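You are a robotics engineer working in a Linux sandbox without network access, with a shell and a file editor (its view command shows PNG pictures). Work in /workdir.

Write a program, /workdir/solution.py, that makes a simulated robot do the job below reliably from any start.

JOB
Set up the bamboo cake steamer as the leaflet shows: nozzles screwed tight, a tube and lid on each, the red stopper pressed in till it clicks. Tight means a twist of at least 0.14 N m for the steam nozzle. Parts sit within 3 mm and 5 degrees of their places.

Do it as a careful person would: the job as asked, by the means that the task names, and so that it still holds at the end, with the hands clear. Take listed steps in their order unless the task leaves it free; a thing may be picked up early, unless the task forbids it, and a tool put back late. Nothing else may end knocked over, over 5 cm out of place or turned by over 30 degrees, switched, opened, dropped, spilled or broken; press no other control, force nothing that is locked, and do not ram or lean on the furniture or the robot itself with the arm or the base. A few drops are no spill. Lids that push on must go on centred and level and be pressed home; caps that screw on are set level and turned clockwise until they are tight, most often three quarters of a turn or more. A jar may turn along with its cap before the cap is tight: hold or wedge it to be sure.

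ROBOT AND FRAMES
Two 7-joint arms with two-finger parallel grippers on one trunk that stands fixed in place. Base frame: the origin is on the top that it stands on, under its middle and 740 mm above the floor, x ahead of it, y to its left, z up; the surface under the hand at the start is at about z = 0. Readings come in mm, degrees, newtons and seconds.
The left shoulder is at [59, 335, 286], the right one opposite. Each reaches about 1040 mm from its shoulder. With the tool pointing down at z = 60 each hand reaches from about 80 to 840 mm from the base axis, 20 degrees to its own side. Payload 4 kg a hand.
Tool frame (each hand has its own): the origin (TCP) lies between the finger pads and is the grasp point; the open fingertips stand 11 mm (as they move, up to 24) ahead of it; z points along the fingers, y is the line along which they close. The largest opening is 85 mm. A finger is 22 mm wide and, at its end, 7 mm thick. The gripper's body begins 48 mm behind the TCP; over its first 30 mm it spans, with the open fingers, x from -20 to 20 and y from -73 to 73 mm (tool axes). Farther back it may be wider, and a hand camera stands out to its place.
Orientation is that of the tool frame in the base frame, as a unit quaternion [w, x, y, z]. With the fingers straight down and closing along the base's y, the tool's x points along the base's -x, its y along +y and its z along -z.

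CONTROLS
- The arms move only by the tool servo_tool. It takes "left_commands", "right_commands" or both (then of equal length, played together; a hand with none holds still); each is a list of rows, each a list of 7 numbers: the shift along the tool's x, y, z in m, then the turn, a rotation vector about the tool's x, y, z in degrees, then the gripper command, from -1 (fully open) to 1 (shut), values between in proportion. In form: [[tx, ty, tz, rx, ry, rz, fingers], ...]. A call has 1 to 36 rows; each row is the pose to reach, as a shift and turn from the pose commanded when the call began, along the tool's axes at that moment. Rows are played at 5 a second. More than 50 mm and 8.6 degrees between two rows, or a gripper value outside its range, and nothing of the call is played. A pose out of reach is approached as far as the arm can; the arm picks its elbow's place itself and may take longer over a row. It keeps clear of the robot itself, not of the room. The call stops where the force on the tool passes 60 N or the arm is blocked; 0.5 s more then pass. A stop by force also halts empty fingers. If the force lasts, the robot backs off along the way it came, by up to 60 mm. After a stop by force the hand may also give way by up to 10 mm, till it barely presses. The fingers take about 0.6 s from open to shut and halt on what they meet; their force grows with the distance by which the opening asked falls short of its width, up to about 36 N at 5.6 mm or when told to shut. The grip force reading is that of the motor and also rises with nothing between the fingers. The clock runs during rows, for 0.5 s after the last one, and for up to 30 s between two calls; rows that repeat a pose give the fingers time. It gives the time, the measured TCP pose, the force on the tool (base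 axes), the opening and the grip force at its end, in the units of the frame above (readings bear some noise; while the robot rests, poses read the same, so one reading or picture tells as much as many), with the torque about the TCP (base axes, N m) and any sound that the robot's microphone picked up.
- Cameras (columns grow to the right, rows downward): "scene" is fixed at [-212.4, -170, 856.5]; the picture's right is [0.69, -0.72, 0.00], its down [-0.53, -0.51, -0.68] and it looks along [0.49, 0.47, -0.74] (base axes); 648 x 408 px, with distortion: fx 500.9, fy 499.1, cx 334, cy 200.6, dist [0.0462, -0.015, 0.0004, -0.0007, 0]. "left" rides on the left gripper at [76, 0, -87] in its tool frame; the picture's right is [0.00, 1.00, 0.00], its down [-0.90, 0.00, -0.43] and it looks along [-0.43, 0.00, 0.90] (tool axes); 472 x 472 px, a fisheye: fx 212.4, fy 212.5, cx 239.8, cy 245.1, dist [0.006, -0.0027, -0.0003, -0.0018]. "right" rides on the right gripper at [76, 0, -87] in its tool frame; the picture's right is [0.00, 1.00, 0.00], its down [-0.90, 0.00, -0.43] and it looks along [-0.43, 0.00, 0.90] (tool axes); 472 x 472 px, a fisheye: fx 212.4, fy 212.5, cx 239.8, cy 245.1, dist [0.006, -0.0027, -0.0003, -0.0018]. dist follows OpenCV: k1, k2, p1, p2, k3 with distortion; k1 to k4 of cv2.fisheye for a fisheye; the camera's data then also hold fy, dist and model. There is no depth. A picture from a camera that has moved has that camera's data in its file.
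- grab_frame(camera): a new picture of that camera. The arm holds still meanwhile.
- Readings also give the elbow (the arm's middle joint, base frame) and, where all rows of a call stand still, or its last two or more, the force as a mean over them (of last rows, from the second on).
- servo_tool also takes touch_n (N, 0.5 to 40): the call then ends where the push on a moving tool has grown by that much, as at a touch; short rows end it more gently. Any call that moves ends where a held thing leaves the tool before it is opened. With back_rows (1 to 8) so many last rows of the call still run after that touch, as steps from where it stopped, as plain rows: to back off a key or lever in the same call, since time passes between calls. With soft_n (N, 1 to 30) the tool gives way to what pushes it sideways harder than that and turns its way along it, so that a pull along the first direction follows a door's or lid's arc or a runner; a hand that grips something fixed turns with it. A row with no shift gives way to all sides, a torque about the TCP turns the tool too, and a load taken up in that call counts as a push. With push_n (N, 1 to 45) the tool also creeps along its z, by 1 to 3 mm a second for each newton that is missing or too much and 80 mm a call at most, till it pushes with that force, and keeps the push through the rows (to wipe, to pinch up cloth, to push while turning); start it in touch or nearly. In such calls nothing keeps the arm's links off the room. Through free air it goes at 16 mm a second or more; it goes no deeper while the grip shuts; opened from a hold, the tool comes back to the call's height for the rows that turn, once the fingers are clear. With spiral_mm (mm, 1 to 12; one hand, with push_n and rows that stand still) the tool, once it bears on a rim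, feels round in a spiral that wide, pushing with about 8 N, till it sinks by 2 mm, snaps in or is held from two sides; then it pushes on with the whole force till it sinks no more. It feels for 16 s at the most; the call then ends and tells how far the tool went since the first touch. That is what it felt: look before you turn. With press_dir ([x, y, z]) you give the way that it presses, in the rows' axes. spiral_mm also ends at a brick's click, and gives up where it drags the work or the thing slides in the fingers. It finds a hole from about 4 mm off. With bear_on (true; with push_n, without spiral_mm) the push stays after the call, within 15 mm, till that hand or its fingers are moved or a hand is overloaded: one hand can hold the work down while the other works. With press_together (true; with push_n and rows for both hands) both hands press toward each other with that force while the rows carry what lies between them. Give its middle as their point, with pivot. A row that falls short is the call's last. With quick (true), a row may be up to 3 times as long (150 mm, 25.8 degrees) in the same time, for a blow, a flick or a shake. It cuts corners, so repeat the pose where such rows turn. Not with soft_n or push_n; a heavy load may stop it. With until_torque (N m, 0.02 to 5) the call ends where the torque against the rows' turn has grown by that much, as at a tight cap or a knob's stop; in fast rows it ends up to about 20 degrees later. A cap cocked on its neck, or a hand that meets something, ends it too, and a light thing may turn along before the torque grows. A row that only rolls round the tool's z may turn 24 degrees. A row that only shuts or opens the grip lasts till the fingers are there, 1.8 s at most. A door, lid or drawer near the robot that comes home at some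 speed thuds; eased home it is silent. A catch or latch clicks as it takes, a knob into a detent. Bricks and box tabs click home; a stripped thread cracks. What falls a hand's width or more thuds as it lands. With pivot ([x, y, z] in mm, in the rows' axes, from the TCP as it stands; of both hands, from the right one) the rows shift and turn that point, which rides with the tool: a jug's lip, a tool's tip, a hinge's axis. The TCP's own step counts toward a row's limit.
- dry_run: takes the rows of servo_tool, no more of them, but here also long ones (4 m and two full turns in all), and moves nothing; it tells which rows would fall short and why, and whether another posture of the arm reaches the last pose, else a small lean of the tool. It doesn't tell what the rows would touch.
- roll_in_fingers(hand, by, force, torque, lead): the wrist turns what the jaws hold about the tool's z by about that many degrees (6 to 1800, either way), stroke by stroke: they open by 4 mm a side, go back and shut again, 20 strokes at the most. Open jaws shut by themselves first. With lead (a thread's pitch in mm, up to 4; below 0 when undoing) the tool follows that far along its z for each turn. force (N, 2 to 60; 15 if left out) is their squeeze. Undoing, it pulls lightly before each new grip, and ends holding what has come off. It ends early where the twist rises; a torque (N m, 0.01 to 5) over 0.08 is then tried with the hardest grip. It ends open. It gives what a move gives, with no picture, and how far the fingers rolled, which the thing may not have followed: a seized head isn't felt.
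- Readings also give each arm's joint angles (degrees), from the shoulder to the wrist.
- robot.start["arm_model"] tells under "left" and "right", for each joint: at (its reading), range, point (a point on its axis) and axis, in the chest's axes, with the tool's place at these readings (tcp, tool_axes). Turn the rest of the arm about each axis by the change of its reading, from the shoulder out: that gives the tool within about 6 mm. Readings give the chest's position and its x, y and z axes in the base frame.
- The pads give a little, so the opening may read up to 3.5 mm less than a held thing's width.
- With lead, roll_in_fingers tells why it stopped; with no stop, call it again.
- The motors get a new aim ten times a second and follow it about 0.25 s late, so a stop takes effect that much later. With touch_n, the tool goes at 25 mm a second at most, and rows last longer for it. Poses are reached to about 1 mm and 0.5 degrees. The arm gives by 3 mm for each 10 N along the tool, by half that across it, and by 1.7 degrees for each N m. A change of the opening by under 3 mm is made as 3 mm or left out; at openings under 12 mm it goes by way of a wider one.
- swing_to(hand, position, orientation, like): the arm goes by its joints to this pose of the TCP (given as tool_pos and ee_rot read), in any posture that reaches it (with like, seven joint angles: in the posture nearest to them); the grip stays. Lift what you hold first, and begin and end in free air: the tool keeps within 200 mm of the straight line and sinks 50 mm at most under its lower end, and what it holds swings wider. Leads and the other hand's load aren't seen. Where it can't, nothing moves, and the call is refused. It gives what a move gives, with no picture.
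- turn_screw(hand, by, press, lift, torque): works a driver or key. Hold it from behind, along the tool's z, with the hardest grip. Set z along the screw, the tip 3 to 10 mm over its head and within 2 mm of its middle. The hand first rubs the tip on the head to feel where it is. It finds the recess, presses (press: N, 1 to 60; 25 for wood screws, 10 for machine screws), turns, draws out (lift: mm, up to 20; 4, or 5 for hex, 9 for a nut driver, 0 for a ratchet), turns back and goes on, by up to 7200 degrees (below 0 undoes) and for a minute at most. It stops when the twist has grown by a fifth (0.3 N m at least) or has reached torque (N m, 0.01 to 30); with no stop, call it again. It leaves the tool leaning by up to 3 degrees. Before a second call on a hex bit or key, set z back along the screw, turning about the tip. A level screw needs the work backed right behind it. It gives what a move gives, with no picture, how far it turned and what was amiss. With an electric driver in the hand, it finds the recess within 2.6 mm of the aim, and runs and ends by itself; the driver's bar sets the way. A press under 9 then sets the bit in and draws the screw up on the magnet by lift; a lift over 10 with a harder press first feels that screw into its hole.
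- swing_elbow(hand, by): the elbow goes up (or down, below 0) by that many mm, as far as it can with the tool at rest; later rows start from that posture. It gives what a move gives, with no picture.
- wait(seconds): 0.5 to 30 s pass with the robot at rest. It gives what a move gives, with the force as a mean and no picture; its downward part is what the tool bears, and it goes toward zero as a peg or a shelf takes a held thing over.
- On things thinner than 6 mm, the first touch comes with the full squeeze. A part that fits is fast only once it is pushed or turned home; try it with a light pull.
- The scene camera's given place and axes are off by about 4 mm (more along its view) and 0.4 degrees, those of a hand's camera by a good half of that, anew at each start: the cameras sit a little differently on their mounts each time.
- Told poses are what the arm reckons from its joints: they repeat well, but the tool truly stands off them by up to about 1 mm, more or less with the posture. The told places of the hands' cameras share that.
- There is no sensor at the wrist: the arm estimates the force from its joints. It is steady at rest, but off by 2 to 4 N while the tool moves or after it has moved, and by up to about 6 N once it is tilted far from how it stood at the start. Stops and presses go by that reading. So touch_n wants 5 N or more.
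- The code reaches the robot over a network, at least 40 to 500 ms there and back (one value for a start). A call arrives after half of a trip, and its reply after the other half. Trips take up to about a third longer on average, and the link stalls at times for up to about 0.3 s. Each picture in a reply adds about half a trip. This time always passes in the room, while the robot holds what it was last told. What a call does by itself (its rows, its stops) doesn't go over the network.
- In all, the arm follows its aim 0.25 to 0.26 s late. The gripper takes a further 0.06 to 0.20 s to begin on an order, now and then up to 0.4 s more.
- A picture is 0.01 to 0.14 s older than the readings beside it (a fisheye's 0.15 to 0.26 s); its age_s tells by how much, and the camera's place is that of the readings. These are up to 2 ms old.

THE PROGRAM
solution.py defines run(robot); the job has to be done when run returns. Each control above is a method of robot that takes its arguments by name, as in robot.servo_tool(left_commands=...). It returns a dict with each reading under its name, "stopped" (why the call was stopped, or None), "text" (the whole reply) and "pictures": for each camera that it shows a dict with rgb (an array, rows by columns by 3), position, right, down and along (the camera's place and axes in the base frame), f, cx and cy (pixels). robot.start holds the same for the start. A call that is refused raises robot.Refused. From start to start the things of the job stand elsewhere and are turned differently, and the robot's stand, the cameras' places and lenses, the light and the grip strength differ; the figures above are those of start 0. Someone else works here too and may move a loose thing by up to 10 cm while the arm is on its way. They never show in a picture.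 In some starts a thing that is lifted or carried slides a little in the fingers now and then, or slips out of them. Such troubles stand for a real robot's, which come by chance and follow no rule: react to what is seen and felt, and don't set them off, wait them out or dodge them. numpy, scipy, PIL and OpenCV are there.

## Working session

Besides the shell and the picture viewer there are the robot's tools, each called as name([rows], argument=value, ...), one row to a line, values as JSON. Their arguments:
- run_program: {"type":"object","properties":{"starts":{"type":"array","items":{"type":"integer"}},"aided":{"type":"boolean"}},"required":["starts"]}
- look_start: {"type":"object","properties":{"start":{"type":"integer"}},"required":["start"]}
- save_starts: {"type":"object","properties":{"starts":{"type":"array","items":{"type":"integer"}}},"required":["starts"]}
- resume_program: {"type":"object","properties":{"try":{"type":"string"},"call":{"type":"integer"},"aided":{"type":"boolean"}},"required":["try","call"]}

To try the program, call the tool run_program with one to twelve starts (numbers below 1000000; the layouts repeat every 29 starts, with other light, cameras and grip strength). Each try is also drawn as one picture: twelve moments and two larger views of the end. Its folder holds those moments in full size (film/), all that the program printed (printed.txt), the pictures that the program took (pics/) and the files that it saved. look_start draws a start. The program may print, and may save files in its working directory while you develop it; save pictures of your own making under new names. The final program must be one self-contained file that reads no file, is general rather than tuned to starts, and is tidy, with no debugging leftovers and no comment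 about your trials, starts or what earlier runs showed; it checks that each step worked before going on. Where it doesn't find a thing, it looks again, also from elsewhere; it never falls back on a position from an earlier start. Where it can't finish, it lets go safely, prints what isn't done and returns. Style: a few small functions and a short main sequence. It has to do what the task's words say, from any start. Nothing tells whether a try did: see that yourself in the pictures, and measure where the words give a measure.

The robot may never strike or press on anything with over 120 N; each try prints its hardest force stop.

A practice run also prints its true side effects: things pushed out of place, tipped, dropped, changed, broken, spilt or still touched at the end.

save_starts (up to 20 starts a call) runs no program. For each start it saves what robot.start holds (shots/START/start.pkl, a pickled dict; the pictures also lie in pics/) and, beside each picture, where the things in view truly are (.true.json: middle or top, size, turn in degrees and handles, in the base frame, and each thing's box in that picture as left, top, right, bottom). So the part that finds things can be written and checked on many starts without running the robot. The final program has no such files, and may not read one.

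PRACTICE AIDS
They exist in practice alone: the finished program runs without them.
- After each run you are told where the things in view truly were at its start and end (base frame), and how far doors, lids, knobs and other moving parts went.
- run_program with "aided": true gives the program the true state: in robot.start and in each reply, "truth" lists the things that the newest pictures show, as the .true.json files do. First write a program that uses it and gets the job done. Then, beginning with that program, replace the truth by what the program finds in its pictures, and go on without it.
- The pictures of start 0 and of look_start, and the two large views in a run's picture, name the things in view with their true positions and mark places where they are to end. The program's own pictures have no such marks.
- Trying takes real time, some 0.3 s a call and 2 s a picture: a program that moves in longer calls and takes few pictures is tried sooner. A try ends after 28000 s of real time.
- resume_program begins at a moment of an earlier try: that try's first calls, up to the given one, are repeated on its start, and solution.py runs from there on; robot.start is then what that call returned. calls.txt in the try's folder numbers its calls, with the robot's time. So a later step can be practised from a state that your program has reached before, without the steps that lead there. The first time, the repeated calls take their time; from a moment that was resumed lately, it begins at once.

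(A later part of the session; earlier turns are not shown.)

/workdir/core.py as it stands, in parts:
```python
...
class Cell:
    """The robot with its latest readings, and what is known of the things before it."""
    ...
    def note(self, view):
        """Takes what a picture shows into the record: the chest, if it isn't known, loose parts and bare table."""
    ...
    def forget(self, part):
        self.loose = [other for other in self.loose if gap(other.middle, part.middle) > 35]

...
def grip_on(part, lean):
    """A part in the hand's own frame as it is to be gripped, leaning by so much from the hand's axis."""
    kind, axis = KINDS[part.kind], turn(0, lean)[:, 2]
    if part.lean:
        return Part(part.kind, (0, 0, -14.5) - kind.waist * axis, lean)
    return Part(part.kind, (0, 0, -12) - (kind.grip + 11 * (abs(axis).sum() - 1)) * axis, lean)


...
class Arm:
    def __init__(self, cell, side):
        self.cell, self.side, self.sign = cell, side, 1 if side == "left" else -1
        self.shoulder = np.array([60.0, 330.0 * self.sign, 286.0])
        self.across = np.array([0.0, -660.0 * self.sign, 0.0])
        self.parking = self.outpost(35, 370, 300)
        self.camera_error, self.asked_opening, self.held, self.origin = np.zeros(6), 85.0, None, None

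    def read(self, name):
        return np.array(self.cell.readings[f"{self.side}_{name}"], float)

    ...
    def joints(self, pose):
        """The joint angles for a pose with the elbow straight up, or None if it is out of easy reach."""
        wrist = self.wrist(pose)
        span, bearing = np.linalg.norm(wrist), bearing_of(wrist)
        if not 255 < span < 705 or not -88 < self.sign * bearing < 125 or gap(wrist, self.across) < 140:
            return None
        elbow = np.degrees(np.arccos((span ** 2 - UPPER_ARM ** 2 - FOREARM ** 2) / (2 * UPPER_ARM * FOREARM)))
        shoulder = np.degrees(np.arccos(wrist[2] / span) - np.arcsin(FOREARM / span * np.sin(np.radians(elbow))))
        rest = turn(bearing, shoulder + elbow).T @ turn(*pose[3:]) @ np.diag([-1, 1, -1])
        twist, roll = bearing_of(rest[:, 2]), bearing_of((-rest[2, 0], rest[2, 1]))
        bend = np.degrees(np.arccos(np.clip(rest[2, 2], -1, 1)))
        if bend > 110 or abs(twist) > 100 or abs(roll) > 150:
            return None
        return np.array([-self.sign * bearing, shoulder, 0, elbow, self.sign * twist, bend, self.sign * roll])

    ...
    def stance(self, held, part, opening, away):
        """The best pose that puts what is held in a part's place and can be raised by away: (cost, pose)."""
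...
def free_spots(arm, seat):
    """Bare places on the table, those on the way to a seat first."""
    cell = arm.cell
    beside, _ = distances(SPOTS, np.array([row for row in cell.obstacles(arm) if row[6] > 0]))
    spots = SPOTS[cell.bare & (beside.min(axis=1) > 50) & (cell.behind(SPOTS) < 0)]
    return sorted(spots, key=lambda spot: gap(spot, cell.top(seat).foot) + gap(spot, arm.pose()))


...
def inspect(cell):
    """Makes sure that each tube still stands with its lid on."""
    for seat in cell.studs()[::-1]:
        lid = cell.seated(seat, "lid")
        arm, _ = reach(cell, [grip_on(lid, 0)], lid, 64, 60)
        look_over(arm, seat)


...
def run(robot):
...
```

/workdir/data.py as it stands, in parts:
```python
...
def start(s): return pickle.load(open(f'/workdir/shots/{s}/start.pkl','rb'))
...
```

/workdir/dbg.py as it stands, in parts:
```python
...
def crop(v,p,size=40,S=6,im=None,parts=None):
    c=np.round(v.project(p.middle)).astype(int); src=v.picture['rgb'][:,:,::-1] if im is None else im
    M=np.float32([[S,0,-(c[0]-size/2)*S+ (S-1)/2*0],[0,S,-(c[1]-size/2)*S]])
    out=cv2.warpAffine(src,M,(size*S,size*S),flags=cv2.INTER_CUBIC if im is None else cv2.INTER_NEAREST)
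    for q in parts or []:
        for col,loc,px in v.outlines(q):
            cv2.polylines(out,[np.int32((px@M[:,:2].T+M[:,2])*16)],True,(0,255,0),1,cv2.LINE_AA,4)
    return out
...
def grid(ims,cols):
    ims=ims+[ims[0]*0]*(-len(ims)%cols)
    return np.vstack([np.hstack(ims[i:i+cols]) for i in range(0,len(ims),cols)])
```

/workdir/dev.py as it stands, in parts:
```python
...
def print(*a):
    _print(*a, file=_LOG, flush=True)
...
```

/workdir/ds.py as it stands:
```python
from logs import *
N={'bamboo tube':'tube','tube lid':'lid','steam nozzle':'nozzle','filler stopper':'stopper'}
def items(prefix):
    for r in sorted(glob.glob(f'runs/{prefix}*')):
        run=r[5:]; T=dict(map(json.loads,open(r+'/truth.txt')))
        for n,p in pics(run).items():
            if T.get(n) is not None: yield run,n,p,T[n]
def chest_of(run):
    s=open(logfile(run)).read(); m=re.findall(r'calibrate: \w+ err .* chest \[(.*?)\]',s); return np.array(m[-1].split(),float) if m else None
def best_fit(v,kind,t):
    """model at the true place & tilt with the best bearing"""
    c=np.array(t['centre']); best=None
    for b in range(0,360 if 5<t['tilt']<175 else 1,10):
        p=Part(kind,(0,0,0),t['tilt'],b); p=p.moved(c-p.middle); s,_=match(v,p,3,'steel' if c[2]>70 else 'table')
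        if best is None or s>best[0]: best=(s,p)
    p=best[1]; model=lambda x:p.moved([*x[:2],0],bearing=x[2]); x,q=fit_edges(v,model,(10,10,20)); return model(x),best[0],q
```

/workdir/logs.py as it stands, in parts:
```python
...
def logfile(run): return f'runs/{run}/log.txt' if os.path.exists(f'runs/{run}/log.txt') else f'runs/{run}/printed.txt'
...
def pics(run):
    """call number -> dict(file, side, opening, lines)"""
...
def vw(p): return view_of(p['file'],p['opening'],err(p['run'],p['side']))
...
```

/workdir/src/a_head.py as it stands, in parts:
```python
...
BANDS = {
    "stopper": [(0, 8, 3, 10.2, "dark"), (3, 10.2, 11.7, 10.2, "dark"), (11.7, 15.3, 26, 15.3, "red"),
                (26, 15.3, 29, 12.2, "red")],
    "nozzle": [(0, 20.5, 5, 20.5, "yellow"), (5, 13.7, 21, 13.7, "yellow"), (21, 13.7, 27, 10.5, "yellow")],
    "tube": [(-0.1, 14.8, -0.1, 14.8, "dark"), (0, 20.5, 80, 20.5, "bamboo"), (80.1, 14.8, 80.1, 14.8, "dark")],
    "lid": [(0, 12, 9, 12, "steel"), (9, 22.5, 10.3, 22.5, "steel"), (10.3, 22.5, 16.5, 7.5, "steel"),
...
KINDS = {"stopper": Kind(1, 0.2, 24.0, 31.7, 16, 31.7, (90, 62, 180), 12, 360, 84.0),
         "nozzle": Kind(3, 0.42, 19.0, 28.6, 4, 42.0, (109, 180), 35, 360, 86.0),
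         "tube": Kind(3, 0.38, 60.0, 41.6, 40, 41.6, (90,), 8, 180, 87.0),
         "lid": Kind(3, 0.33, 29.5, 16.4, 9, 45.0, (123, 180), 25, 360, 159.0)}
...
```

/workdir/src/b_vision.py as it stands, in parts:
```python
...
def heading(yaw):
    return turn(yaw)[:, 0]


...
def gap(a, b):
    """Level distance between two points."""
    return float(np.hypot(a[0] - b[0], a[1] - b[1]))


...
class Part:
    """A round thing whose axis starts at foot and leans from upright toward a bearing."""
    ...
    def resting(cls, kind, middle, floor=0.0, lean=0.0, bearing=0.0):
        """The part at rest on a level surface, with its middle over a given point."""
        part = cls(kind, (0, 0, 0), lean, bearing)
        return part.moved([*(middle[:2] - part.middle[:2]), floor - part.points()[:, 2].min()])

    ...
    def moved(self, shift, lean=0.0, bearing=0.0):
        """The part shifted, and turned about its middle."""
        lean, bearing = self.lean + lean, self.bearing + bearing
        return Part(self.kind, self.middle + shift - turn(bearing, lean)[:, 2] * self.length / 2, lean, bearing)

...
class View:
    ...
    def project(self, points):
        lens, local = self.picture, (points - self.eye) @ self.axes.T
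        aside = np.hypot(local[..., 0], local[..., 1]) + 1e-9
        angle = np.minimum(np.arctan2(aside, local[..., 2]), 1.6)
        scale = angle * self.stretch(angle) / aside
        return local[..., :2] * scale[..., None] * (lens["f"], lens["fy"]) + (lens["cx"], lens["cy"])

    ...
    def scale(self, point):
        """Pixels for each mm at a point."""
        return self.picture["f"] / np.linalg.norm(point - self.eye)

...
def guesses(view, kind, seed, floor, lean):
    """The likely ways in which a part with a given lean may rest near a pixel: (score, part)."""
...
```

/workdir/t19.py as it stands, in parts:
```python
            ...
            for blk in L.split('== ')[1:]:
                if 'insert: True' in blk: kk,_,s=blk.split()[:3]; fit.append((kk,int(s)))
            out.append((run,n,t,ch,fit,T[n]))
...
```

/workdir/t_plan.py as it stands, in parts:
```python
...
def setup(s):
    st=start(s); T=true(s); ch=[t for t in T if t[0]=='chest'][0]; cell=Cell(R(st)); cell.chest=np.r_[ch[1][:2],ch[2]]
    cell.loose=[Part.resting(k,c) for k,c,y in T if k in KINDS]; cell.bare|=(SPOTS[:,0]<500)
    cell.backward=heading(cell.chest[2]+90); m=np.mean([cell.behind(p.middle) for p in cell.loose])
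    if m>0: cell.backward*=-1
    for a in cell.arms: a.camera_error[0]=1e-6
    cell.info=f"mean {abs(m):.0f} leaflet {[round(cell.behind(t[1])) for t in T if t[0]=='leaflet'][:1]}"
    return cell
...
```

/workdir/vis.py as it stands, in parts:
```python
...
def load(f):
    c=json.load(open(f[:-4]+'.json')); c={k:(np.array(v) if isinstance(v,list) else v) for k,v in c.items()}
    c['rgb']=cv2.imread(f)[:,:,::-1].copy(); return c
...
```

```bash
cd /workdir && cat data.py t_plan.py && cat > rp.py <<'EOF'
from ds import *
from data import start
class R:
    Refused=KeyError
    def __init__(s,st): s.start=st
def replay(run,upto):
    s=int(run.split('start')[1]); cell=Cell(R(start(s%29))); cell.chest=chest_of(run); cell.loose=[]; cell.bare[:]=False
    cell.backward=heading(cell.chest[2]+90); cell.backward*=np.sign(cell.backward[0])*(-1 if s%29==25 else 1)
    L=open(logfile(run)).read().split(f'#{upto} ')[0]
    for blk in L.split('== ')[1:]:
        if 'insert: True' in blk: kk,_,k=blk.split()[:3]; cell.stacks[int(k)].append(kk)
    for n,p in pics(run).items():
        if n<=upto: cell.note(vw(p))
    return cell
EOF
cat > t23.py <<'EOF'
from rp import *
import time
cell=replay('015_start50',122); print([(p.kind,*p.middle[:2].round(),p.lean) for p in cell.loose],cell.bare.sum())
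cell.loose=[p for p in cell.loose if gap(p.middle,(200,79))>10 and gap(p.middle,(105,21))>10 and p.kind!='stopper']
part=Part.resting('nozzle',np.array([241,89.6]),0,109,180.9); cell.forget(part)
for arm in cell.arms:
    arm.held=grip_on(part,80); arm.origin=(part,np.array([243.2,89.6,32.3,-179.2,29.1])); cell.readings[arm.side+'_opening']=42.8
    held=arm.held.moved(0,lean=-22); S=free_spots(arm,2); print(arm.side,len(S))
    print([(int(s[0]),int(s[1]),round(arm.stance(held,Part.resting('nozzle',s).moved([0,0,12]),64.8,(50,0))[0],0)) for s in S])
EOF
python3 t23.py | sed 's/np.float64//g'
```

```text
import pickle,json,glob,numpy as np
KIND={'bamboo tube':'tube','tube lid':'lid','steam nozzle':'nozzle','filler stopper':'stopper','steam chest':'chest'}
def start(s): return pickle.load(open(f'/workdir/shots/{s}/start.pkl','rb'))
def true(s):
    T={}
    for f in glob.glob(f'/workdir/shots/{s}/pics/*.true.json'):
        for t in json.load(open(f))['things']:
            T[(t['name'],tuple(t['centre']))]=t
    return [(KIND.get(t['name'],t['name']),np.array(t['centre']),t['yaw']) for t in T.values()]
from core import *; from data import *; import time,sys
np.set_printoptions(precision=0,suppress=True)
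class R:
    Refused=KeyError
    def __init__(s,st): s.start=st
def setup(s):
    st=start(s); T=true(s); ch=[t for t in T if t[0]=='chest'][0]; cell=Cell(R(st)); cell.chest=np.r_[ch[1][:2],ch[2]]
    cell.loose=[Part.resting(k,c) for k,c,y in T if k in KINDS]; cell.bare|=(SPOTS[:,0]<500)
    cell.backward=heading(cell.chest[2]+90); m=np.mean([cell.behind(p.middle) for p in cell.loose])
    if m>0: cell.backward*=-1
    for a in cell.arms: a.camera_error[0]=1e-6
    cell.info=f"mean {abs(m):.0f} leaflet {[round(cell.behind(t[1])) for t in T if t[0]=='leaflet'][:1]}"
    return cell
if __name__=='__main__':
  for s in range(29):
    cell=setup(s); line=''; t0=time.time()
    for kind, seat in cell.steps_left():
        P=sorted((p for p in cell.loose if p.kind==kind),key=lambda p:p.middle[1])
        if not P: line+=' ??'; cell.stacks[seat].append(kind); continue
        part=P[0]; cost,arm,held,pose=best_grip(cell,part,seat)
        cell.forget(part)
        if arm is None: line+=f' NONE({kind},{part.middle})'
        else:
            line+=f' {arm.side[0]}{held.lean or ""}'+(f'[{cost:.0f}]' if cost>70 and cost<300 else '')
            if seat_stance(arm,held,seat)[1] is None:
                cell.readings[arm.side+'_tool_pos']=pose[:3]; arm.held=held; arm.origin=(part,pose)
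                p,_=resting_place(arm,seat); line+=f'->{p.foot[:2]}' if p is not part else '->NOSPOT'
        cell.stacks[seat].append(kind)
    print(s,cell.info,line,f'{time.time()-t0:.1f}s')
[('stopper', (418.0), (-294.0), 0.0), ('nozzle', (105.0), (20.0), 0.0), ('nozzle', (200.0), (79.0), 0.0), ('nozzle', (245.0), (96.0), 0.0), ('nozzle', (109.0), (190.0), 0.0), ('lid', (356.0), (-366.0), 0.0), ('lid', (174.0), (-101.0), 0.0), ('tube', (203.0), (-190.0), 0.0), ('tube', (298.0), (242.0), 0.0), ('lid', (245.0), (-305.0), 0.0), ('tube', (357.0), (310.0), 0.0)] 424
left 141
[(240, -30, inf), (240, -60, inf), (240, 0, inf), (240, 30, inf), (240, 60, inf), (210, -30, inf), (210, 0, inf), (240, 90, inf), (210, 30, inf), (210, 60, inf), (240, 120, inf), (180, 0, inf), (210, 90, inf), (180, 30, inf), (240, 150, inf), (180, 60, inf), (150, -30, inf), (180, 90, inf), (150, 0, inf), (150, 30, inf), (240, 180, inf), (210, 150, inf), (180, 120, inf), (150, 60, inf), (150, 90, inf), (210, 180, inf), (180, 150, inf), (150, 120, inf), (120, -150, inf), (210, 210, inf), (180, 180, inf), (120, 90, inf), (180, -270, inf), (120, -180, inf), (120, 120, inf), (180, 210, inf), (210, 240, inf), (120, -210, inf), (180, 240, inf), (210, 270, inf), (270, -390, inf), (240, 300, inf), (240, -390, inf), (180, 270, inf), (270, 330, inf), (210, 300, inf), (180, -360, inf), (210, -390, inf), (240, 330, inf), (300, 360, inf), (240, -420, inf), (180, 300, inf), (270, 360, inf), (180, -390, inf), (210, 330, inf), (330, 390, inf), (210, -420, inf), (240, 360, inf), (300, 390, inf), (180, 330, inf), (180, -420, inf), (210, 360, inf), (270, 390, inf), (360, 420, inf), (210, -450, inf), (330, 420, inf), (240, 390, inf), (180, 360, inf), (150, -420, inf), (300, 420, inf), (180, -450, inf), (210, 390, inf), (270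, 420, inf), (360, 450, inf), (330, 450, inf), (240, 420, inf), (150, -450, (95.0)), (180, 390, inf), (300, 450, inf), (180, -480, inf), (210, 420, inf), (270, 450, inf), (120, -450, inf), (360, 480, inf), (150, -480, (73.0)), (180, 420, inf), (240, 450, inf), (330, 480, inf), (180, -510, inf), (300, 480, inf), (210, 450, inf), (120, -480, (75.0)), (150, 420, inf), (270, 480, inf), (150, -510, (112.0)), (360, 510, inf), (180, 450, inf), (240, 480, inf), (330, 510, inf), (180, -540, inf), (300, 510, inf), (120, -510, (76.0)), (210, 480, inf), (150, 450, inf), (270, 510, inf), (180, 480, inf), (360, 540, inf), (240, 510, inf), (120, 450, inf), (180, -570, inf), (330, 540, inf), (300, 540, inf), (150, 480, inf), (210, 510, inf), (150, -570, inf), (270, 540, inf), (180, 510, inf), (120, 480, inf), (240, 540, inf), (360, 570, inf), (180, -600, inf), (330, 570, inf), (150, 510, inf), (210, 540, inf), (300, 570, inf), (150, -600, inf), (270, 570, inf), (180, 540, inf), (120, 510, inf), (240, 570, inf), (360, 600, inf), (120, -600, inf), (330, 600, inf), (150, 540, inf), (210, 570, inf), (300, 600, inf), (270, 600, inf), (180, 570, inf), (240, 600, inf), (150, 570, inf), (210, 600, inf)]
right 127
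[(360, -450, inf), (360, -480, inf), (360, -510, inf), (330, -450, inf), (330, -480, inf), (300, -420, inf), (300, -450, inf), (330, -510, inf), (300, -480, inf), (270, -390, inf), (270, -420, inf), (360, -540, inf), (270, -450, inf), (300, -510, inf), (330, -540, inf), (240, -390, inf), (270, -480, inf), (240, -420, inf), (240, -450, inf), (270, -510, inf), (210, -390, inf), (240, -480, inf), (240, -60, inf), (210, -420, inf), (180, -270, inf), (210, -450, inf), (270, -540, inf), (180, -360, inf), (240, -510, inf), (240, -30, inf), (180, -390, inf), (210, -480, inf), (180, -420, inf), (240, 0, inf), (240, -540, inf), (180, -450, inf), (210, -510, inf), (210, -30, inf), (180, -480, inf), (150, -420, inf), (210, 0, inf), (240, 30, inf), (210, -540, inf), (240, -570, inf), (120, -210, inf), (150, -450, inf), (180, -510, inf), (120, -180, inf), (120, -150, inf), (150, -480, inf), (210, 30, inf), (210, -570, inf), (180, 0, inf), (180, -540, inf), (240, 60, inf), (120, -450, inf), (150, -30, inf), (150, -510, inf), (120, -480, inf), (180, 30, inf), (180, -570, inf), (210, 60, inf), (210, -600, inf), (150, 0, inf), (240, 90, inf), (120, -510, inf), (180, 60, inf), (150, 30, inf), (150, -570, inf), (180, -600, inf), (210, 90, inf), (240, 120, inf), (150, 60, inf), (150, -600, inf), (180, 90, inf), (150, 90, inf), (120, -600, inf), (240, 150, inf), (180, 120, inf), (210, 150, inf), (120, 90, inf), (150, 120, inf), (180, 150, inf), (240, 180, inf), (120, 120, inf), (210, 180, inf), (180, 180, inf), (210, 210, inf), (180, 210, inf), (210, 240, inf), (180, 240, inf), (210, 270, inf), (180, 270, inf), (240, 300, inf), (210, 300, inf), (180, 300, inf), (270, 330, inf), (240, 330, inf), (210, 330, inf), (180, 330, inf), (300, 360, inf), (270, 360, inf), (240, 360, inf), (210, 360, inf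), (180, 360, inf), (270, 390, inf), (240, 390, inf), (210, 390, inf), (180, 390, inf), (240, 420, inf), (210, 420, inf), (180, 420, (136.0)), (150, 420, (76.0)), (210, 450, inf), (180, 450, (87.0)), (150, 450, (76.0)), (120, 450, inf), (180, 480, inf), (150, 480, (100.0)), (120, 480, (99.0)), (180, 510, inf), (150, 510, (136.0)), (120, 510, (98.0)), (180, 540, inf), (150, 540, inf), (180, 570, inf), (150, 570, inf)]
```

```bash
cd /workdir && python3 - <<'EOF'
from data import *
m=start(0)['arm_model']['right']
print([ (j['range']) for j in m['joints']] if 'joints' in m else m)
import glob,re,numpy as np
J=[]
for f in glob.glob('runs/01[345]*/log.txt'):
    for l in open(f):
        k=re.search(r'\[([^\]]*)\] F.* J\[(.*?)\]',l)
        if k:
            p=np.array(k[1].split(),float); j=np.array(k[2].split(),int)
            if abs(p[4])>35 and p[2]<70: J.append((f[5:16],*p.round().astype(int),'J',*j))
seen=set()
for j in J:
    key=(j[0],j[1]//30,j[2]//30,j[5]//8)
    if key not in seen: seen.add(key); print(*j)
EOF
```

```text
{'at': [50.28, 24.42, 1.51, 74.49, -0.83, 81.08, 130.92], 'range': [[-175.0, 175.0], [-126.0, 126.0], [-175.0, 175.0], [2.0, 145.0], [-175.0, 175.0], [-117.0, 117.0], [-175.0, 175.0]], 'point': [[60.0, -330.0, -128.3], [64.1, -333.4, 0.0], [124.6, -270.6, 191.6], [175.4, -199.5, 383.1], [306.2, -40.3, 350.7], [375.0, 38.5, 334.3], [374.5, 39.1, 166.9]], 'axis': [[0.0, 0.0, 1.0], [-0.7692, 0.639, 0.0], [-0.2642, -0.3181, -0.9105], [-0.7536, 0.6573, -0.0109], [-0.6506, -0.7434, 0.1549], [-0.7521, 0.659, 0.0035], [0.0024, -0.0025, 1.0]], 'slides': [False, False, False, False, False, False, False], 'tcp': [374.1, 39.4, 24.8], 'tool_axes': [[-1.0, 0.0053, 0.0025], [0.0053, 1.0, 0.0025], [-0.0024, 0.0025, -1.0]]}
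014_start50 168 153 55 -15 -58 J 102 65 -6 78 52 84 -150
014_start50 168 -181 49 0 -58 J 100 63 -10 87 66 77 -152
014_start68 188 -412 58 -135 -58 J 39 86 -63 58 7 39 83
014_start68 228 -154 47 15 -58 J 101 64 5 81 50 74 -145
014_start35 162 155 45 -15 -58 J 101 66 -7 77 53 84 -151
014_start35 182 146 31 -88 39 J 55 50 -23 115 28 62 -12
014_start35 316 -266 44 -15 -58 J 101 64 20 88 71 42 -140
015_start35 80 -233 43 64 40 J 54 45 -20 135 12 43 -21
015_start35 156 -175 68 45 40 J 39 43 -17 119 5 59 -14
014_start56 141 153 56 -15 -58 J 101 66 -12 76 54 88 -152
014_start62 215 120 30 -266 41 J 75 71 -8 50 16 100 11
```

```bash
cd /workdir && cat > t24.py <<'EOF'
from t_plan import *
import core,inspect,textwrap
tw=sys.argv[1]
src=textwrap.dedent(inspect.getsource(Arm.joints)).replace('abs(twist) > 100',f'abs(twist) > {tw} or bend < 0.25*abs(twist)'); ns=dict(vars(core)); exec(src,ns); Arm.joints=ns['joints']
for s in (0,5,6,13,21,25,27):
    cell=setup(s); line=''
    for arm in cell.arms:
        S=free_spots(arm,2)[::2]; line+=f' {arm.side}({len(S)})'
        for pitch in (-58,-45,-30,-15,30,42):
            part=Part.resting('nozzle',np.zeros(3),0,109,0); held=grip_on(part,-pitch)
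            line+=f" {pitch}:{sum(arm.stance(held,Part.resting('nozzle',p).moved([0,0,12]),64.8,(50,0))[0]<100 for p in S)}"
    print(s,line)
EOF
(OMP_NUM_THREADS=1 python3 t24.py 100 > /tmp/a & OMP_NUM_THREADS=1 python3 t24.py 135 > /tmp/b; wait); cat /tmp/a; echo; cat /tmp/b
```

```text
0  left(64) -58:24 -45:31 -30:31 -15:38 30:48 42:52 right(71) -58:0 -45:0 -30:5 -15:23 30:63 42:56
5  left(98) -58:21 -45:39 -30:48 -15:62 30:89 42:88 right(93) -58:0 -45:1 -30:4 -15:47 30:89 42:84
6  left(98) -58:19 -45:31 -30:40 -15:57 30:85 42:81 right(94) -58:0 -45:1 -30:18 -15:51 30:71 42:66
13  left(68) -58:1 -45:1 -30:7 -15:30 30:49 42:48 right(54) -58:2 -45:10 -30:9 -15:16 30:33 42:27
21  left(67) -58:3 -45:7 -30:9 -15:25 30:56 42:50 right(65) -58:1 -45:4 -30:11 -15:31 30:48 42:43
25  left(143) -58:88 -45:101 -30:113 -15:111 30:132 42:136 right(174) -58:35 -45:51 -30:80 -15:121 30:169 42:167
27  left(74) -58:4 -45:12 -30:18 -15:30 30:68 42:56 right(69) -58:0 -45:4 -30:11 -15:28 30:55 42:44

0  left(64) -58:24 -45:31 -30:31 -15:38 30:48 42:52 right(71) -58:0 -45:0 -30:5 -15:23 30:63 42:56
5  left(98) -58:21 -45:39 -30:48 -15:62 30:89 42:89 right(93) -58:0 -45:1 -30:4 -15:47 30:89 42:84
6  left(98) -58:21 -45:32 -30:40 -15:57 30:85 42:82 right(94) -58:0 -45:1 -30:18 -15:51 30:71 42:68
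13  left(68) -58:1 -45:1 -30:7 -15:30 30:49 42:48 right(54) -58:2 -45:10 -30:9 -15:16 30:33 42:27
21  left(67) -58:3 -45:7 -30:9 -15:25 30:56 42:50 right(65) -58:1 -45:4 -30:11 -15:31 30:48 42:43
25  left(143) -58:88 -45:101 -30:113 -15:111 30:132 42:136 right(174) -58:36 -45:51 -30:80 -15:121 30:169 42:167
27  left(74) -58:4 -45:12 -30:18 -15:30 30:68 42:56 right(69) -58:0 -45:4 -30:11 -15:28 30:55 42:45
```

```bash
cd /workdir && awk '/^ *#(19[89]|20[0-7]|21[0-9]|22[0-9]|23[0-9]) /||/^fit/' runs/015_start50/log.txt | sed 's/  */ /g; s/ Tz[^ ]*//; s/servo_t//' | tail -42 | cut -c1-170; tail -3 runs/015_start50/log.txt
```

```text
fit nozzle 2 - the nozzle is not in the fingers
fit nozzle 2 - it needs a new grip
fit nozzle 2 - it needs a new grip
fit nozzle 2 - it needs a new grip
fit nozzle 2 - it needs a new grip
fit nozzle 2 - it needs a new grip
fit nozzle 2 - it needs a new grip
fit nozzle 2 - it needs a new grip
 #198 483.2 r  right=6 [ 244.1 90.6 121.8 -177.9 19. ] F[0. 0. 1.5] o65.3 J[ 74 31 -7 107 33 43 78] 
 #200 pic right ODD steam nozzle [241.0, 90.0, 17.0] tilt 109
 #201 490.1 r  right=3 touch=9 [ 245. 89.3 33.5 -178. 18.9] F[ 1.4 -0.6 1.1] o65.3 J[ 77 41 -1 111 41 30 68] 
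 #202 492.0 r  right=1 [ 245.6 90.4 34. -177.9 18.9] F[0.7 0.1 0.1] o42.8 J[ 77 41 -2 110 41 31 68] 
 #203 494.3 r  right=4 [ 245.9 90.1 58.9 -177.9 18.9] F[ 1.1 -0.3 0. ] o0.0 J[ 75 38 -4 110 40 34 70] stopped in row 4 (right hand): the held thing left the tool; the com
fit nozzle 2 - the nozzle is not in the fingers
 #204 495.3 r  right=1 [ 245.8 90.8 59.1 -177.9 18.9] F[ 1.1 -1.7 -0.3] o60.1 J[ 75 38 -4 110 40 34 70] 
 #205 497.1 r  right=5 [ 246. 90.2 260.3 -177.8 18.9] F[ 1.7 -0.9 -1.4] o60.1 J[ 67 20 -15 95 26 64 90] 
 #207 pic right ODD steam nozzle [224.0, 84.0, 17.0] tilt 113
 #211 pic right ODD steam nozzle [224.0, 84.0, 17.0] tilt 113
 #212 513.7 r  right=3 touch=9 [220.6 81.3 33.9 31.7 19.2] F[ 1.1 -2.1 0.8] o64.0 J[ 69 49 12 90 -20 61 -15] 
 #213 515.2 r  right=1 [220.9 81.7 34.1 31.8 19. ] F[ 1.6 -0.9 0.3] o42.4 J[ 69 49 12 90 -20 60 -15] 
 #214 517.5 r  right=3 [220.8 81.3 58. 31.6 19. ] F[ 0.9 -1.4 -0.3] o42.4 J[ 70 47 13 90 -20 63 -15] 
 #215 519.2 r  right=1 touch=6 [220.8 81.7 34.3 31.8 19. ] F[ 0.2 -1.3 0. ] o42.4 J[ 69 49 12 90 -21 61 -15] 
 #216 520.4 r  right=1 [220.8 81.8 34.1 31.8 19. ] F[ 0.2 -1.2 1.2] o64.4 J[ 69 49 12 90 -21 60 -15] 
 #217 521.6 r  right=2 [221. 82.4 114.9 31.7 18.8] F[ 0.2 -1.3 -2.6] o64.4 J[ 70 42 13 87 -18 70 -18] 
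fit nozzle 2 - it needs a new grip
 #218 522.6 r  right=1 [221.2 82.4 114.4 31.7 19.3] F[ 0.4 -2.1 -1.2] o64.4 J[ 70 42 13 86 -18 71 -18] 
 #219 524.1 r  right=4 [220.4 81.8 260. 31.7 19.1] F[ 0.7 -1.6 -1.1] o64.4 J[ 70 33 15 74 -16 92 -23] 
 #221 pic right ODD steam nozzle [226.0, 84.0, 17.0] tilt 113
 #222 529.4 r  right=6 [222.1 82.4 122.7 20.9 8.9] F[ 0.4 -1.4 0. ] o64.4 J[ 75 35 17 97 -18 58 -29] 
 #224 pic right ODD steam nozzle [226.0, 84.0, 17.0] tilt 113
 #225 536.4 r  right=3 touch=9 [220.7 80.8 32.9 21.3 9. ] F[-0.1 -1.6 -0.1] o64.4 J[ 73 44 13 101 -21 46 -25] 
 #226 538.2 r  right=1 [221. 80.5 33.9 21.3 9. ] F[ 0.1 -1.4 -0.6] o41.2 J[ 73 44 13 101 -21 46 -25] 
 #227 543.5 r  right=20 [ 252.7 43.9 118.7 -209. 9.2] F[ 1.3 -0.2 -0.8] o24.4 J[ 62 30 -10 106 20 47 66] stopped in row 20 (right hand): the held thing left the tool; the
fit nozzle 2 - the arm met something on its way
 #228 545.1 r  right=4 [ 252.9 43.3 260.3 -209. 9.1] F[ 0.2 -0.7 -1.3] o0.0 J[ 59 19 -14 93 14 70 74] 
 #230 pic right ODD steam nozzle [220.0, 37.0, 14.0] tilt 180
 #231 551.2 r  right=9 [ 246.9 -60. 58.3 -180. 8.8] F[ 1.3 0. -0.1] o0.0 J[ 58 28 -6 132 34 20 85] 
fit nozzle 2 - the nozzle is not in the fingers
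 #232 556.0 r  right=20 [ 313.4 -332.5 199.5 58.6 3.8] F[ 1.4 0. -1.8] o0.0 J[ 16 2 14 127 3 53 54] 
 #233 560.2 r  right=17 [ 364.6 -542. 299.3 -34.6 0.1] F[ 0.2 0.8 -0.9] o0.0 J[-2 11 40 98 -7 74 8] 
 #234 561.3 r swing_e by=100 [ 364.6 -541.6 299.4 -34.6 0. ] F[ 0.2 0.8 -0.8] o0.0 J[-2 10 39 98 -7 74 8] {'right hand out of reach, approached as far as the arm can': 'r
Not done: the lid on seat 2
Not done: the lid on seat 3
calls 234 real 572
```

```bash
cd /workdir && cat dbg.py && cat > t25.py <<'EOF'
from ds import *
import pickle
# close views of stoppers and nozzles (any lean), cached as light records
rec=[]; cnt={}
for run,n,p,T in (*items('014'),*items('015')):
    js=json.load(open(p['file'][:-4]+'.json')); cam=js.get('camera',js); eye=np.array(cam['position'])
    for t in T:
        k=N.get(t['name'])
        if k in ('stopper','nozzle','lid') and t['centre'][2]<25 and gap(eye,t['centre'])<0.9*(eye[2]-15) and eye[2]<420:
            key=(run,k,t['tilt']>15,eye[2]<260,*(np.round(np.array(t['centre'])/20) if t['tilt']>15 else ())); cnt[key]=cnt.get(key,0)+1
            if cnt[key]<=2: rec.append((k,t,p,n))
pickle.dump(rec,open('lean.pkl','wb'))
from collections import Counter
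print(Counter((k,round(t['tilt'])) for k,t,p,n in rec))
EOF
python3 t25.py
```

```text
from core import *; from data import *
COL=dict(table=(90,60,30),steel=(170,170,170),yellow=(0,220,255),red=(0,0,255),dark=(0,0,0),knob=(255,0,255))
def classes(v):
    im=np.full(v.light.shape+(3,),60,np.uint8)
    for k in ('table','steel','yellow','red','dark','knob'): im[v.masks[k]>0]=COL[k]
    return im
def crop(v,p,size=40,S=6,im=None,parts=None):
    c=np.round(v.project(p.middle)).astype(int); src=v.picture['rgb'][:,:,::-1] if im is None else im
    M=np.float32([[S,0,-(c[0]-size/2)*S+ (S-1)/2*0],[0,S,-(c[1]-size/2)*S]])
    out=cv2.warpAffine(src,M,(size*S,size*S),flags=cv2.INTER_CUBIC if im is None else cv2.INTER_NEAREST)
    for q in parts or []:
        for col,loc,px in v.outlines(q):
            cv2.polylines(out,[np.int32((px@M[:,:2].T+M[:,2])*16)],True,(0,255,0),1,cv2.LINE_AA,4)
    return out
from vis import load
CAM=np.array([[0,1,0],[-.904,0,-.427],[-.427,0,.904]])
def view_of(f,opening=85,err=np.zeros(6)):
    p=load(f); A=np.array([p[k] for k in('right','down','along')]); R=A.T@CAM; H=R@TO_TOOL
    pose=np.r_[p['position']-R@[76,0,-87],bearing_of(H[:,1])-90,bearing_of((H[2,2],-H[2,0]))]
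    return View(p,pose,opening,np.array(err,float))
def grid(ims,cols):
    ims=ims+[ims[0]*0]*(-len(ims)%cols)
    return np.vstack([np.hstack(ims[i:i+cols]) for i in range(0,len(ims),cols)])
Counter({('lid', 0): 70, ('nozzle', 0): 68, ('stopper', 0): 46, ('stopper', 90): 36, ('stopper', 62): 15, ('stopper', 180): 10, ('nozzle', 109): 9, ('lid', 123): 7, ('nozzle', 113): 4, ('nozzle', 112): 3, ('nozzle', 180): 1})
```

```bash
cd /workdir && cat > t26.py <<'EOF'
from ds import *
import pickle,sys,core
kind=sys.argv[1]; rec=[r for r in pickle.load(open('lean.pkl','rb')) if r[0]==kind]
V=[(vw(p),t,p,n) for k,t,p,n in rec]; base=list(BANDS[kind])
for v,*_ in V: v.masks['crown']=v.masks['red']; v.masks['boss']=v.masks['yellow']
for name,bands in eval(sys.argv[2]).items():
    BANDS[kind]=bands; out={}
    for v,t,p,n in V:
        seed=v.project(np.array(t['centre'],float)); S={}
        for lean in (0,*KINDS[kind].rests):
            S[lean]=max([s+0.1*(lean==180) for s,q in guesses(v,kind,seed,0,lean) if gap(q.middle,t['centre'])<15],default=0)
        tl=min(S,key=lambda l:abs(l-t['tilt'])); rival=max((l for l in S if l!=tl),key=S.get)
        out.setdefault((tl,'near' if v.eye[2]<260 else 'far'),[]).append((S[tl],S[tl]-S[rival]))
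    print(name)
    for k,a in sorted(out.items()):
        a=np.array(a); print('  ',k,len(a),f'score min {a[:,0].min():.2f} med {np.median(a[:,0]):.2f} margins',*(f'{x:.2f}' for x in np.sort(a[:,1])[:9]),f'med {np.median(a[:,1]):.2f}')
EOF
(OMP_NUM_THREADS=1 python3 t26.py stopper "dict(base=base,c135=base+[(29.1,13.5,29.1,13.5,'crown')],c145=base[:3]+[(26,15.3,28.5,14.3,'red'),(28.6,14.3,28.6,14.3,'crown')])" > /tmp/a &
OMP_NUM_THREADS=1 python3 t26.py nozzle "dict(base=base,boss=base[:1]+[(*b[:4],'boss') for b in base[1:]],bore=base+[(27.1,4.5,27.1,4.5,'boss')])" > /tmp/b; wait); cat /tmp/a /tmp/b
```

```text
base
   (0, 'far') 23 score min 0.20 med 0.84 margins -0.10 -0.09 -0.05 -0.03 -0.03 -0.01 0.05 0.05 0.05 med 0.08
   (0, 'near') 23 score min 0.68 med 0.88 margins 0.04 0.04 0.10 0.13 0.13 0.17 0.18 0.19 0.20 med 0.21
   (62, 'far') 7 score min 0.00 med 0.79 margins -0.07 -0.06 -0.05 -0.03 0.00 0.15 0.17 med -0.03
   (62, 'near') 8 score min 0.50 med 0.72 margins -0.01 0.01 0.03 0.04 0.05 0.06 0.08 0.08 med 0.04
   (90, 'far') 17 score min 0.00 med 0.70 margins -0.04 0.00 0.04 0.11 0.12 0.13 0.13 0.14 0.15 med 0.15
   (90, 'near') 19 score min 0.44 med 0.78 margins -0.20 -0.02 0.00 0.09 0.18 0.18 0.27 0.28 0.30 med 0.32
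   (180, 'far') 6 score min 0.00 med 0.44 margins 0.00 0.02 0.15 0.17 0.19 0.23 med 0.16
   (180, 'near') 4 score min 0.00 med 0.35 margins 0.00 0.00 0.24 0.33 med 0.12
c135
   (0, 'far') 23 score min 0.00 med 0.70 margins -0.26 -0.18 -0.13 -0.12 -0.08 -0.02 -0.01 -0.01 0.03 med 0.07
   (0, 'near') 23 score min 0.58 med 0.68 margins 0.00 0.04 0.05 0.06 0.06 0.06 0.07 0.07 0.08 med 0.09
   (62, 'far') 7 score min 0.00 med 0.62 margins -0.02 0.00 0.01 0.11 0.15 0.16 0.22 med 0.11
   (62, 'near') 8 score min 0.46 med 0.61 margins 0.02 0.07 0.07 0.09 0.11 0.11 0.11 0.14 med 0.10
   (90, 'far') 17 score min 0.00 med 0.54 margins -0.00 0.00 0.00 0.04 0.05 0.06 0.08 0.11 0.14 med 0.14
   (90, 'near') 19 score min 0.42 med 0.69 margins -0.01 0.03 0.11 0.12 0.15 0.16 0.24 0.26 0.33 med 0.35
   (180, 'far') 6 score min 0.00 med 0.43 margins 0.00 0.16 0.17 0.24 0.40 0.42 med 0.20
   (180, 'near') 4 score min 0.00 med 0.35 margins 0.00 0.00 0.48 0.56 med 0.24
c145
   (0, 'far') 23 score min 0.00 med 0.69 margins -0.32 -0.29 -0.16 -0.12 -0.09 -0.06 -0.04 -0.02 -0.02 med 0.04
   (0, 'near') 23 score min 0.53 med 0.70 margins -0.05 0.05 0.06 0.06 0.07 0.07 0.08 0.08 0.09 med 0.09
   (62, 'far') 7 score min 0.00 med 0.59 margins -0.08 -0.05 -0.03 0.00 0.13 0.15 0.20 med 0.00
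   (62, 'near') 8 score min 0.44 med 0.59 margins 0.02 0.03 0.05 0.06 0.06 0.07 0.09 0.12 med 0.06
   (90, 'far') 17 score min 0.00 med 0.54 margins 0.00 0.01 0.04 0.07 0.07 0.08 0.09 0.10 0.10 med 0.10
   (90, 'near') 19 score min 0.39 med 0.67 margins -0.02 0.03 0.12 0.12 0.14 0.15 0.21 0.24 0.25 med 0.29
   (180, 'far') 6 score min 0.00 med 0.44 margins 0.00 0.12 0.17 0.24 0.44 0.48 med 0.21
   (180, 'near') 4 score min 0.00 med 0.34 margins 0.00 0.00 0.45 0.55 med 0.23
base
   (0, 'far') 30 score min 0.00 med 0.90 margins -0.21 -0.11 -0.07 -0.05 -0.01 0.00 0.01 0.02 0.02 med 0.07
   (0, 'near') 38 score min 0.00 med 0.85 margins -0.33 -0.04 0.00 0.00 0.00 0.00 0.01 0.01 0.03 med 0.11
   (109, 'far') 9 score min 0.00 med 0.74 margins 0.00 0.00 0.10 0.19 0.25 0.26 0.37 0.38 0.41 med 0.25
   (109, 'near') 7 score min 0.46 med 0.73 margins 0.26 0.27 0.35 0.36 0.47 0.49 0.51 med 0.36
   (180, 'far') 1 score min 0.99 med 0.99 margins 0.51 med 0.51
boss
   (0, 'far') 30 score min 0.00 med 0.68 margins -0.22 -0.19 -0.18 -0.16 -0.15 -0.15 -0.15 -0.14 -0.14 med -0.04
   (0, 'near') 38 score min 0.00 med 0.62 margins -0.31 -0.23 -0.17 -0.17 -0.15 -0.15 -0.14 -0.12 -0.11 med 0.00
   (109, 'far') 9 score min 0.00 med 0.54 margins 0.00 0.00 0.02 0.04 0.10 0.10 0.27 0.29 0.37 med 0.10
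   (109, 'near') 7 score min 0.38 med 0.64 margins 0.18 0.19 0.21 0.22 0.42 0.43 0.47 med 0.22
   (180, 'far') 1 score min 0.99 med 0.99 margins 0.69 med 0.69
bore
   (0, 'far') 30 score min 0.00 med 0.61 margins -0.41 -0.31 -0.29 -0.29 -0.28 -0.27 -0.27 -0.26 -0.25 med -0.20
   (0, 'near') 38 score min 0.00 med 0.60 margins -0.31 -0.24 -0.24 -0.23 -0.22 -0.19 -0.18 -0.17 -0.17 med -0.09
   (109, 'far') 9 score min 0.00 med 0.77 margins 0.00 0.00 0.20 0.27 0.28 0.37 0.38 0.48 0.50 med 0.28
   (109, 'near') 7 score min 0.39 med 0.54 margins -0.04 -0.03 0.30 0.35 0.44 0.49 0.53 med 0.35
   (180, 'far') 1 score min 0.99 med 0.99 margins 0.55 med 0.55
```

```bash
cd /workdir && cat > t27.py <<'EOF'
from ds import *
import pickle,sys,core
ims=[]
for kind,t,p,n in pickle.load(open('lean.pkl','rb')):
    v=vw(p)
    if v.eye[2]>260: continue
    seed=v.project(np.array(t['centre'],float)); S={}
    for lean in (0,*KINDS[kind].rests):
        S[lean]=max([(s,q) for s,q in guesses(v,kind,seed,0,lean) if gap(q.middle,t['centre'])<15],default=(0,None),key=lambda w:w[0])
    tl=min(S,key=lambda l:abs(l-t['tilt'])); rival=max((l for l in S if l!=tl),key=lambda l:S[l][0])
    if S[tl][0]-S[rival][0]<0.02:
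        part=S[rival][1] or Part.resting(kind,np.array(t['centre']))
        a=cv2.resize(crop(v,part,int(70*v.scale(part.middle)),S=8,parts=[part] if S[rival][1] else []),(260,260),interpolation=cv2.INTER_AREA)
        cv2.putText(a,f"{p['run'][1:3]}-{p['run'][9:]}#{n} t{t['tilt']} {S[tl][0]:.2f} {rival}:{S[rival][0]:.2f}",(2,14),0,.45,(0,255,255),1); ims.append(a)
cv2.imwrite('o.png',grid(ims,6)); print(len(ims))
EOF
python3 t27.py
```

```text
15
```

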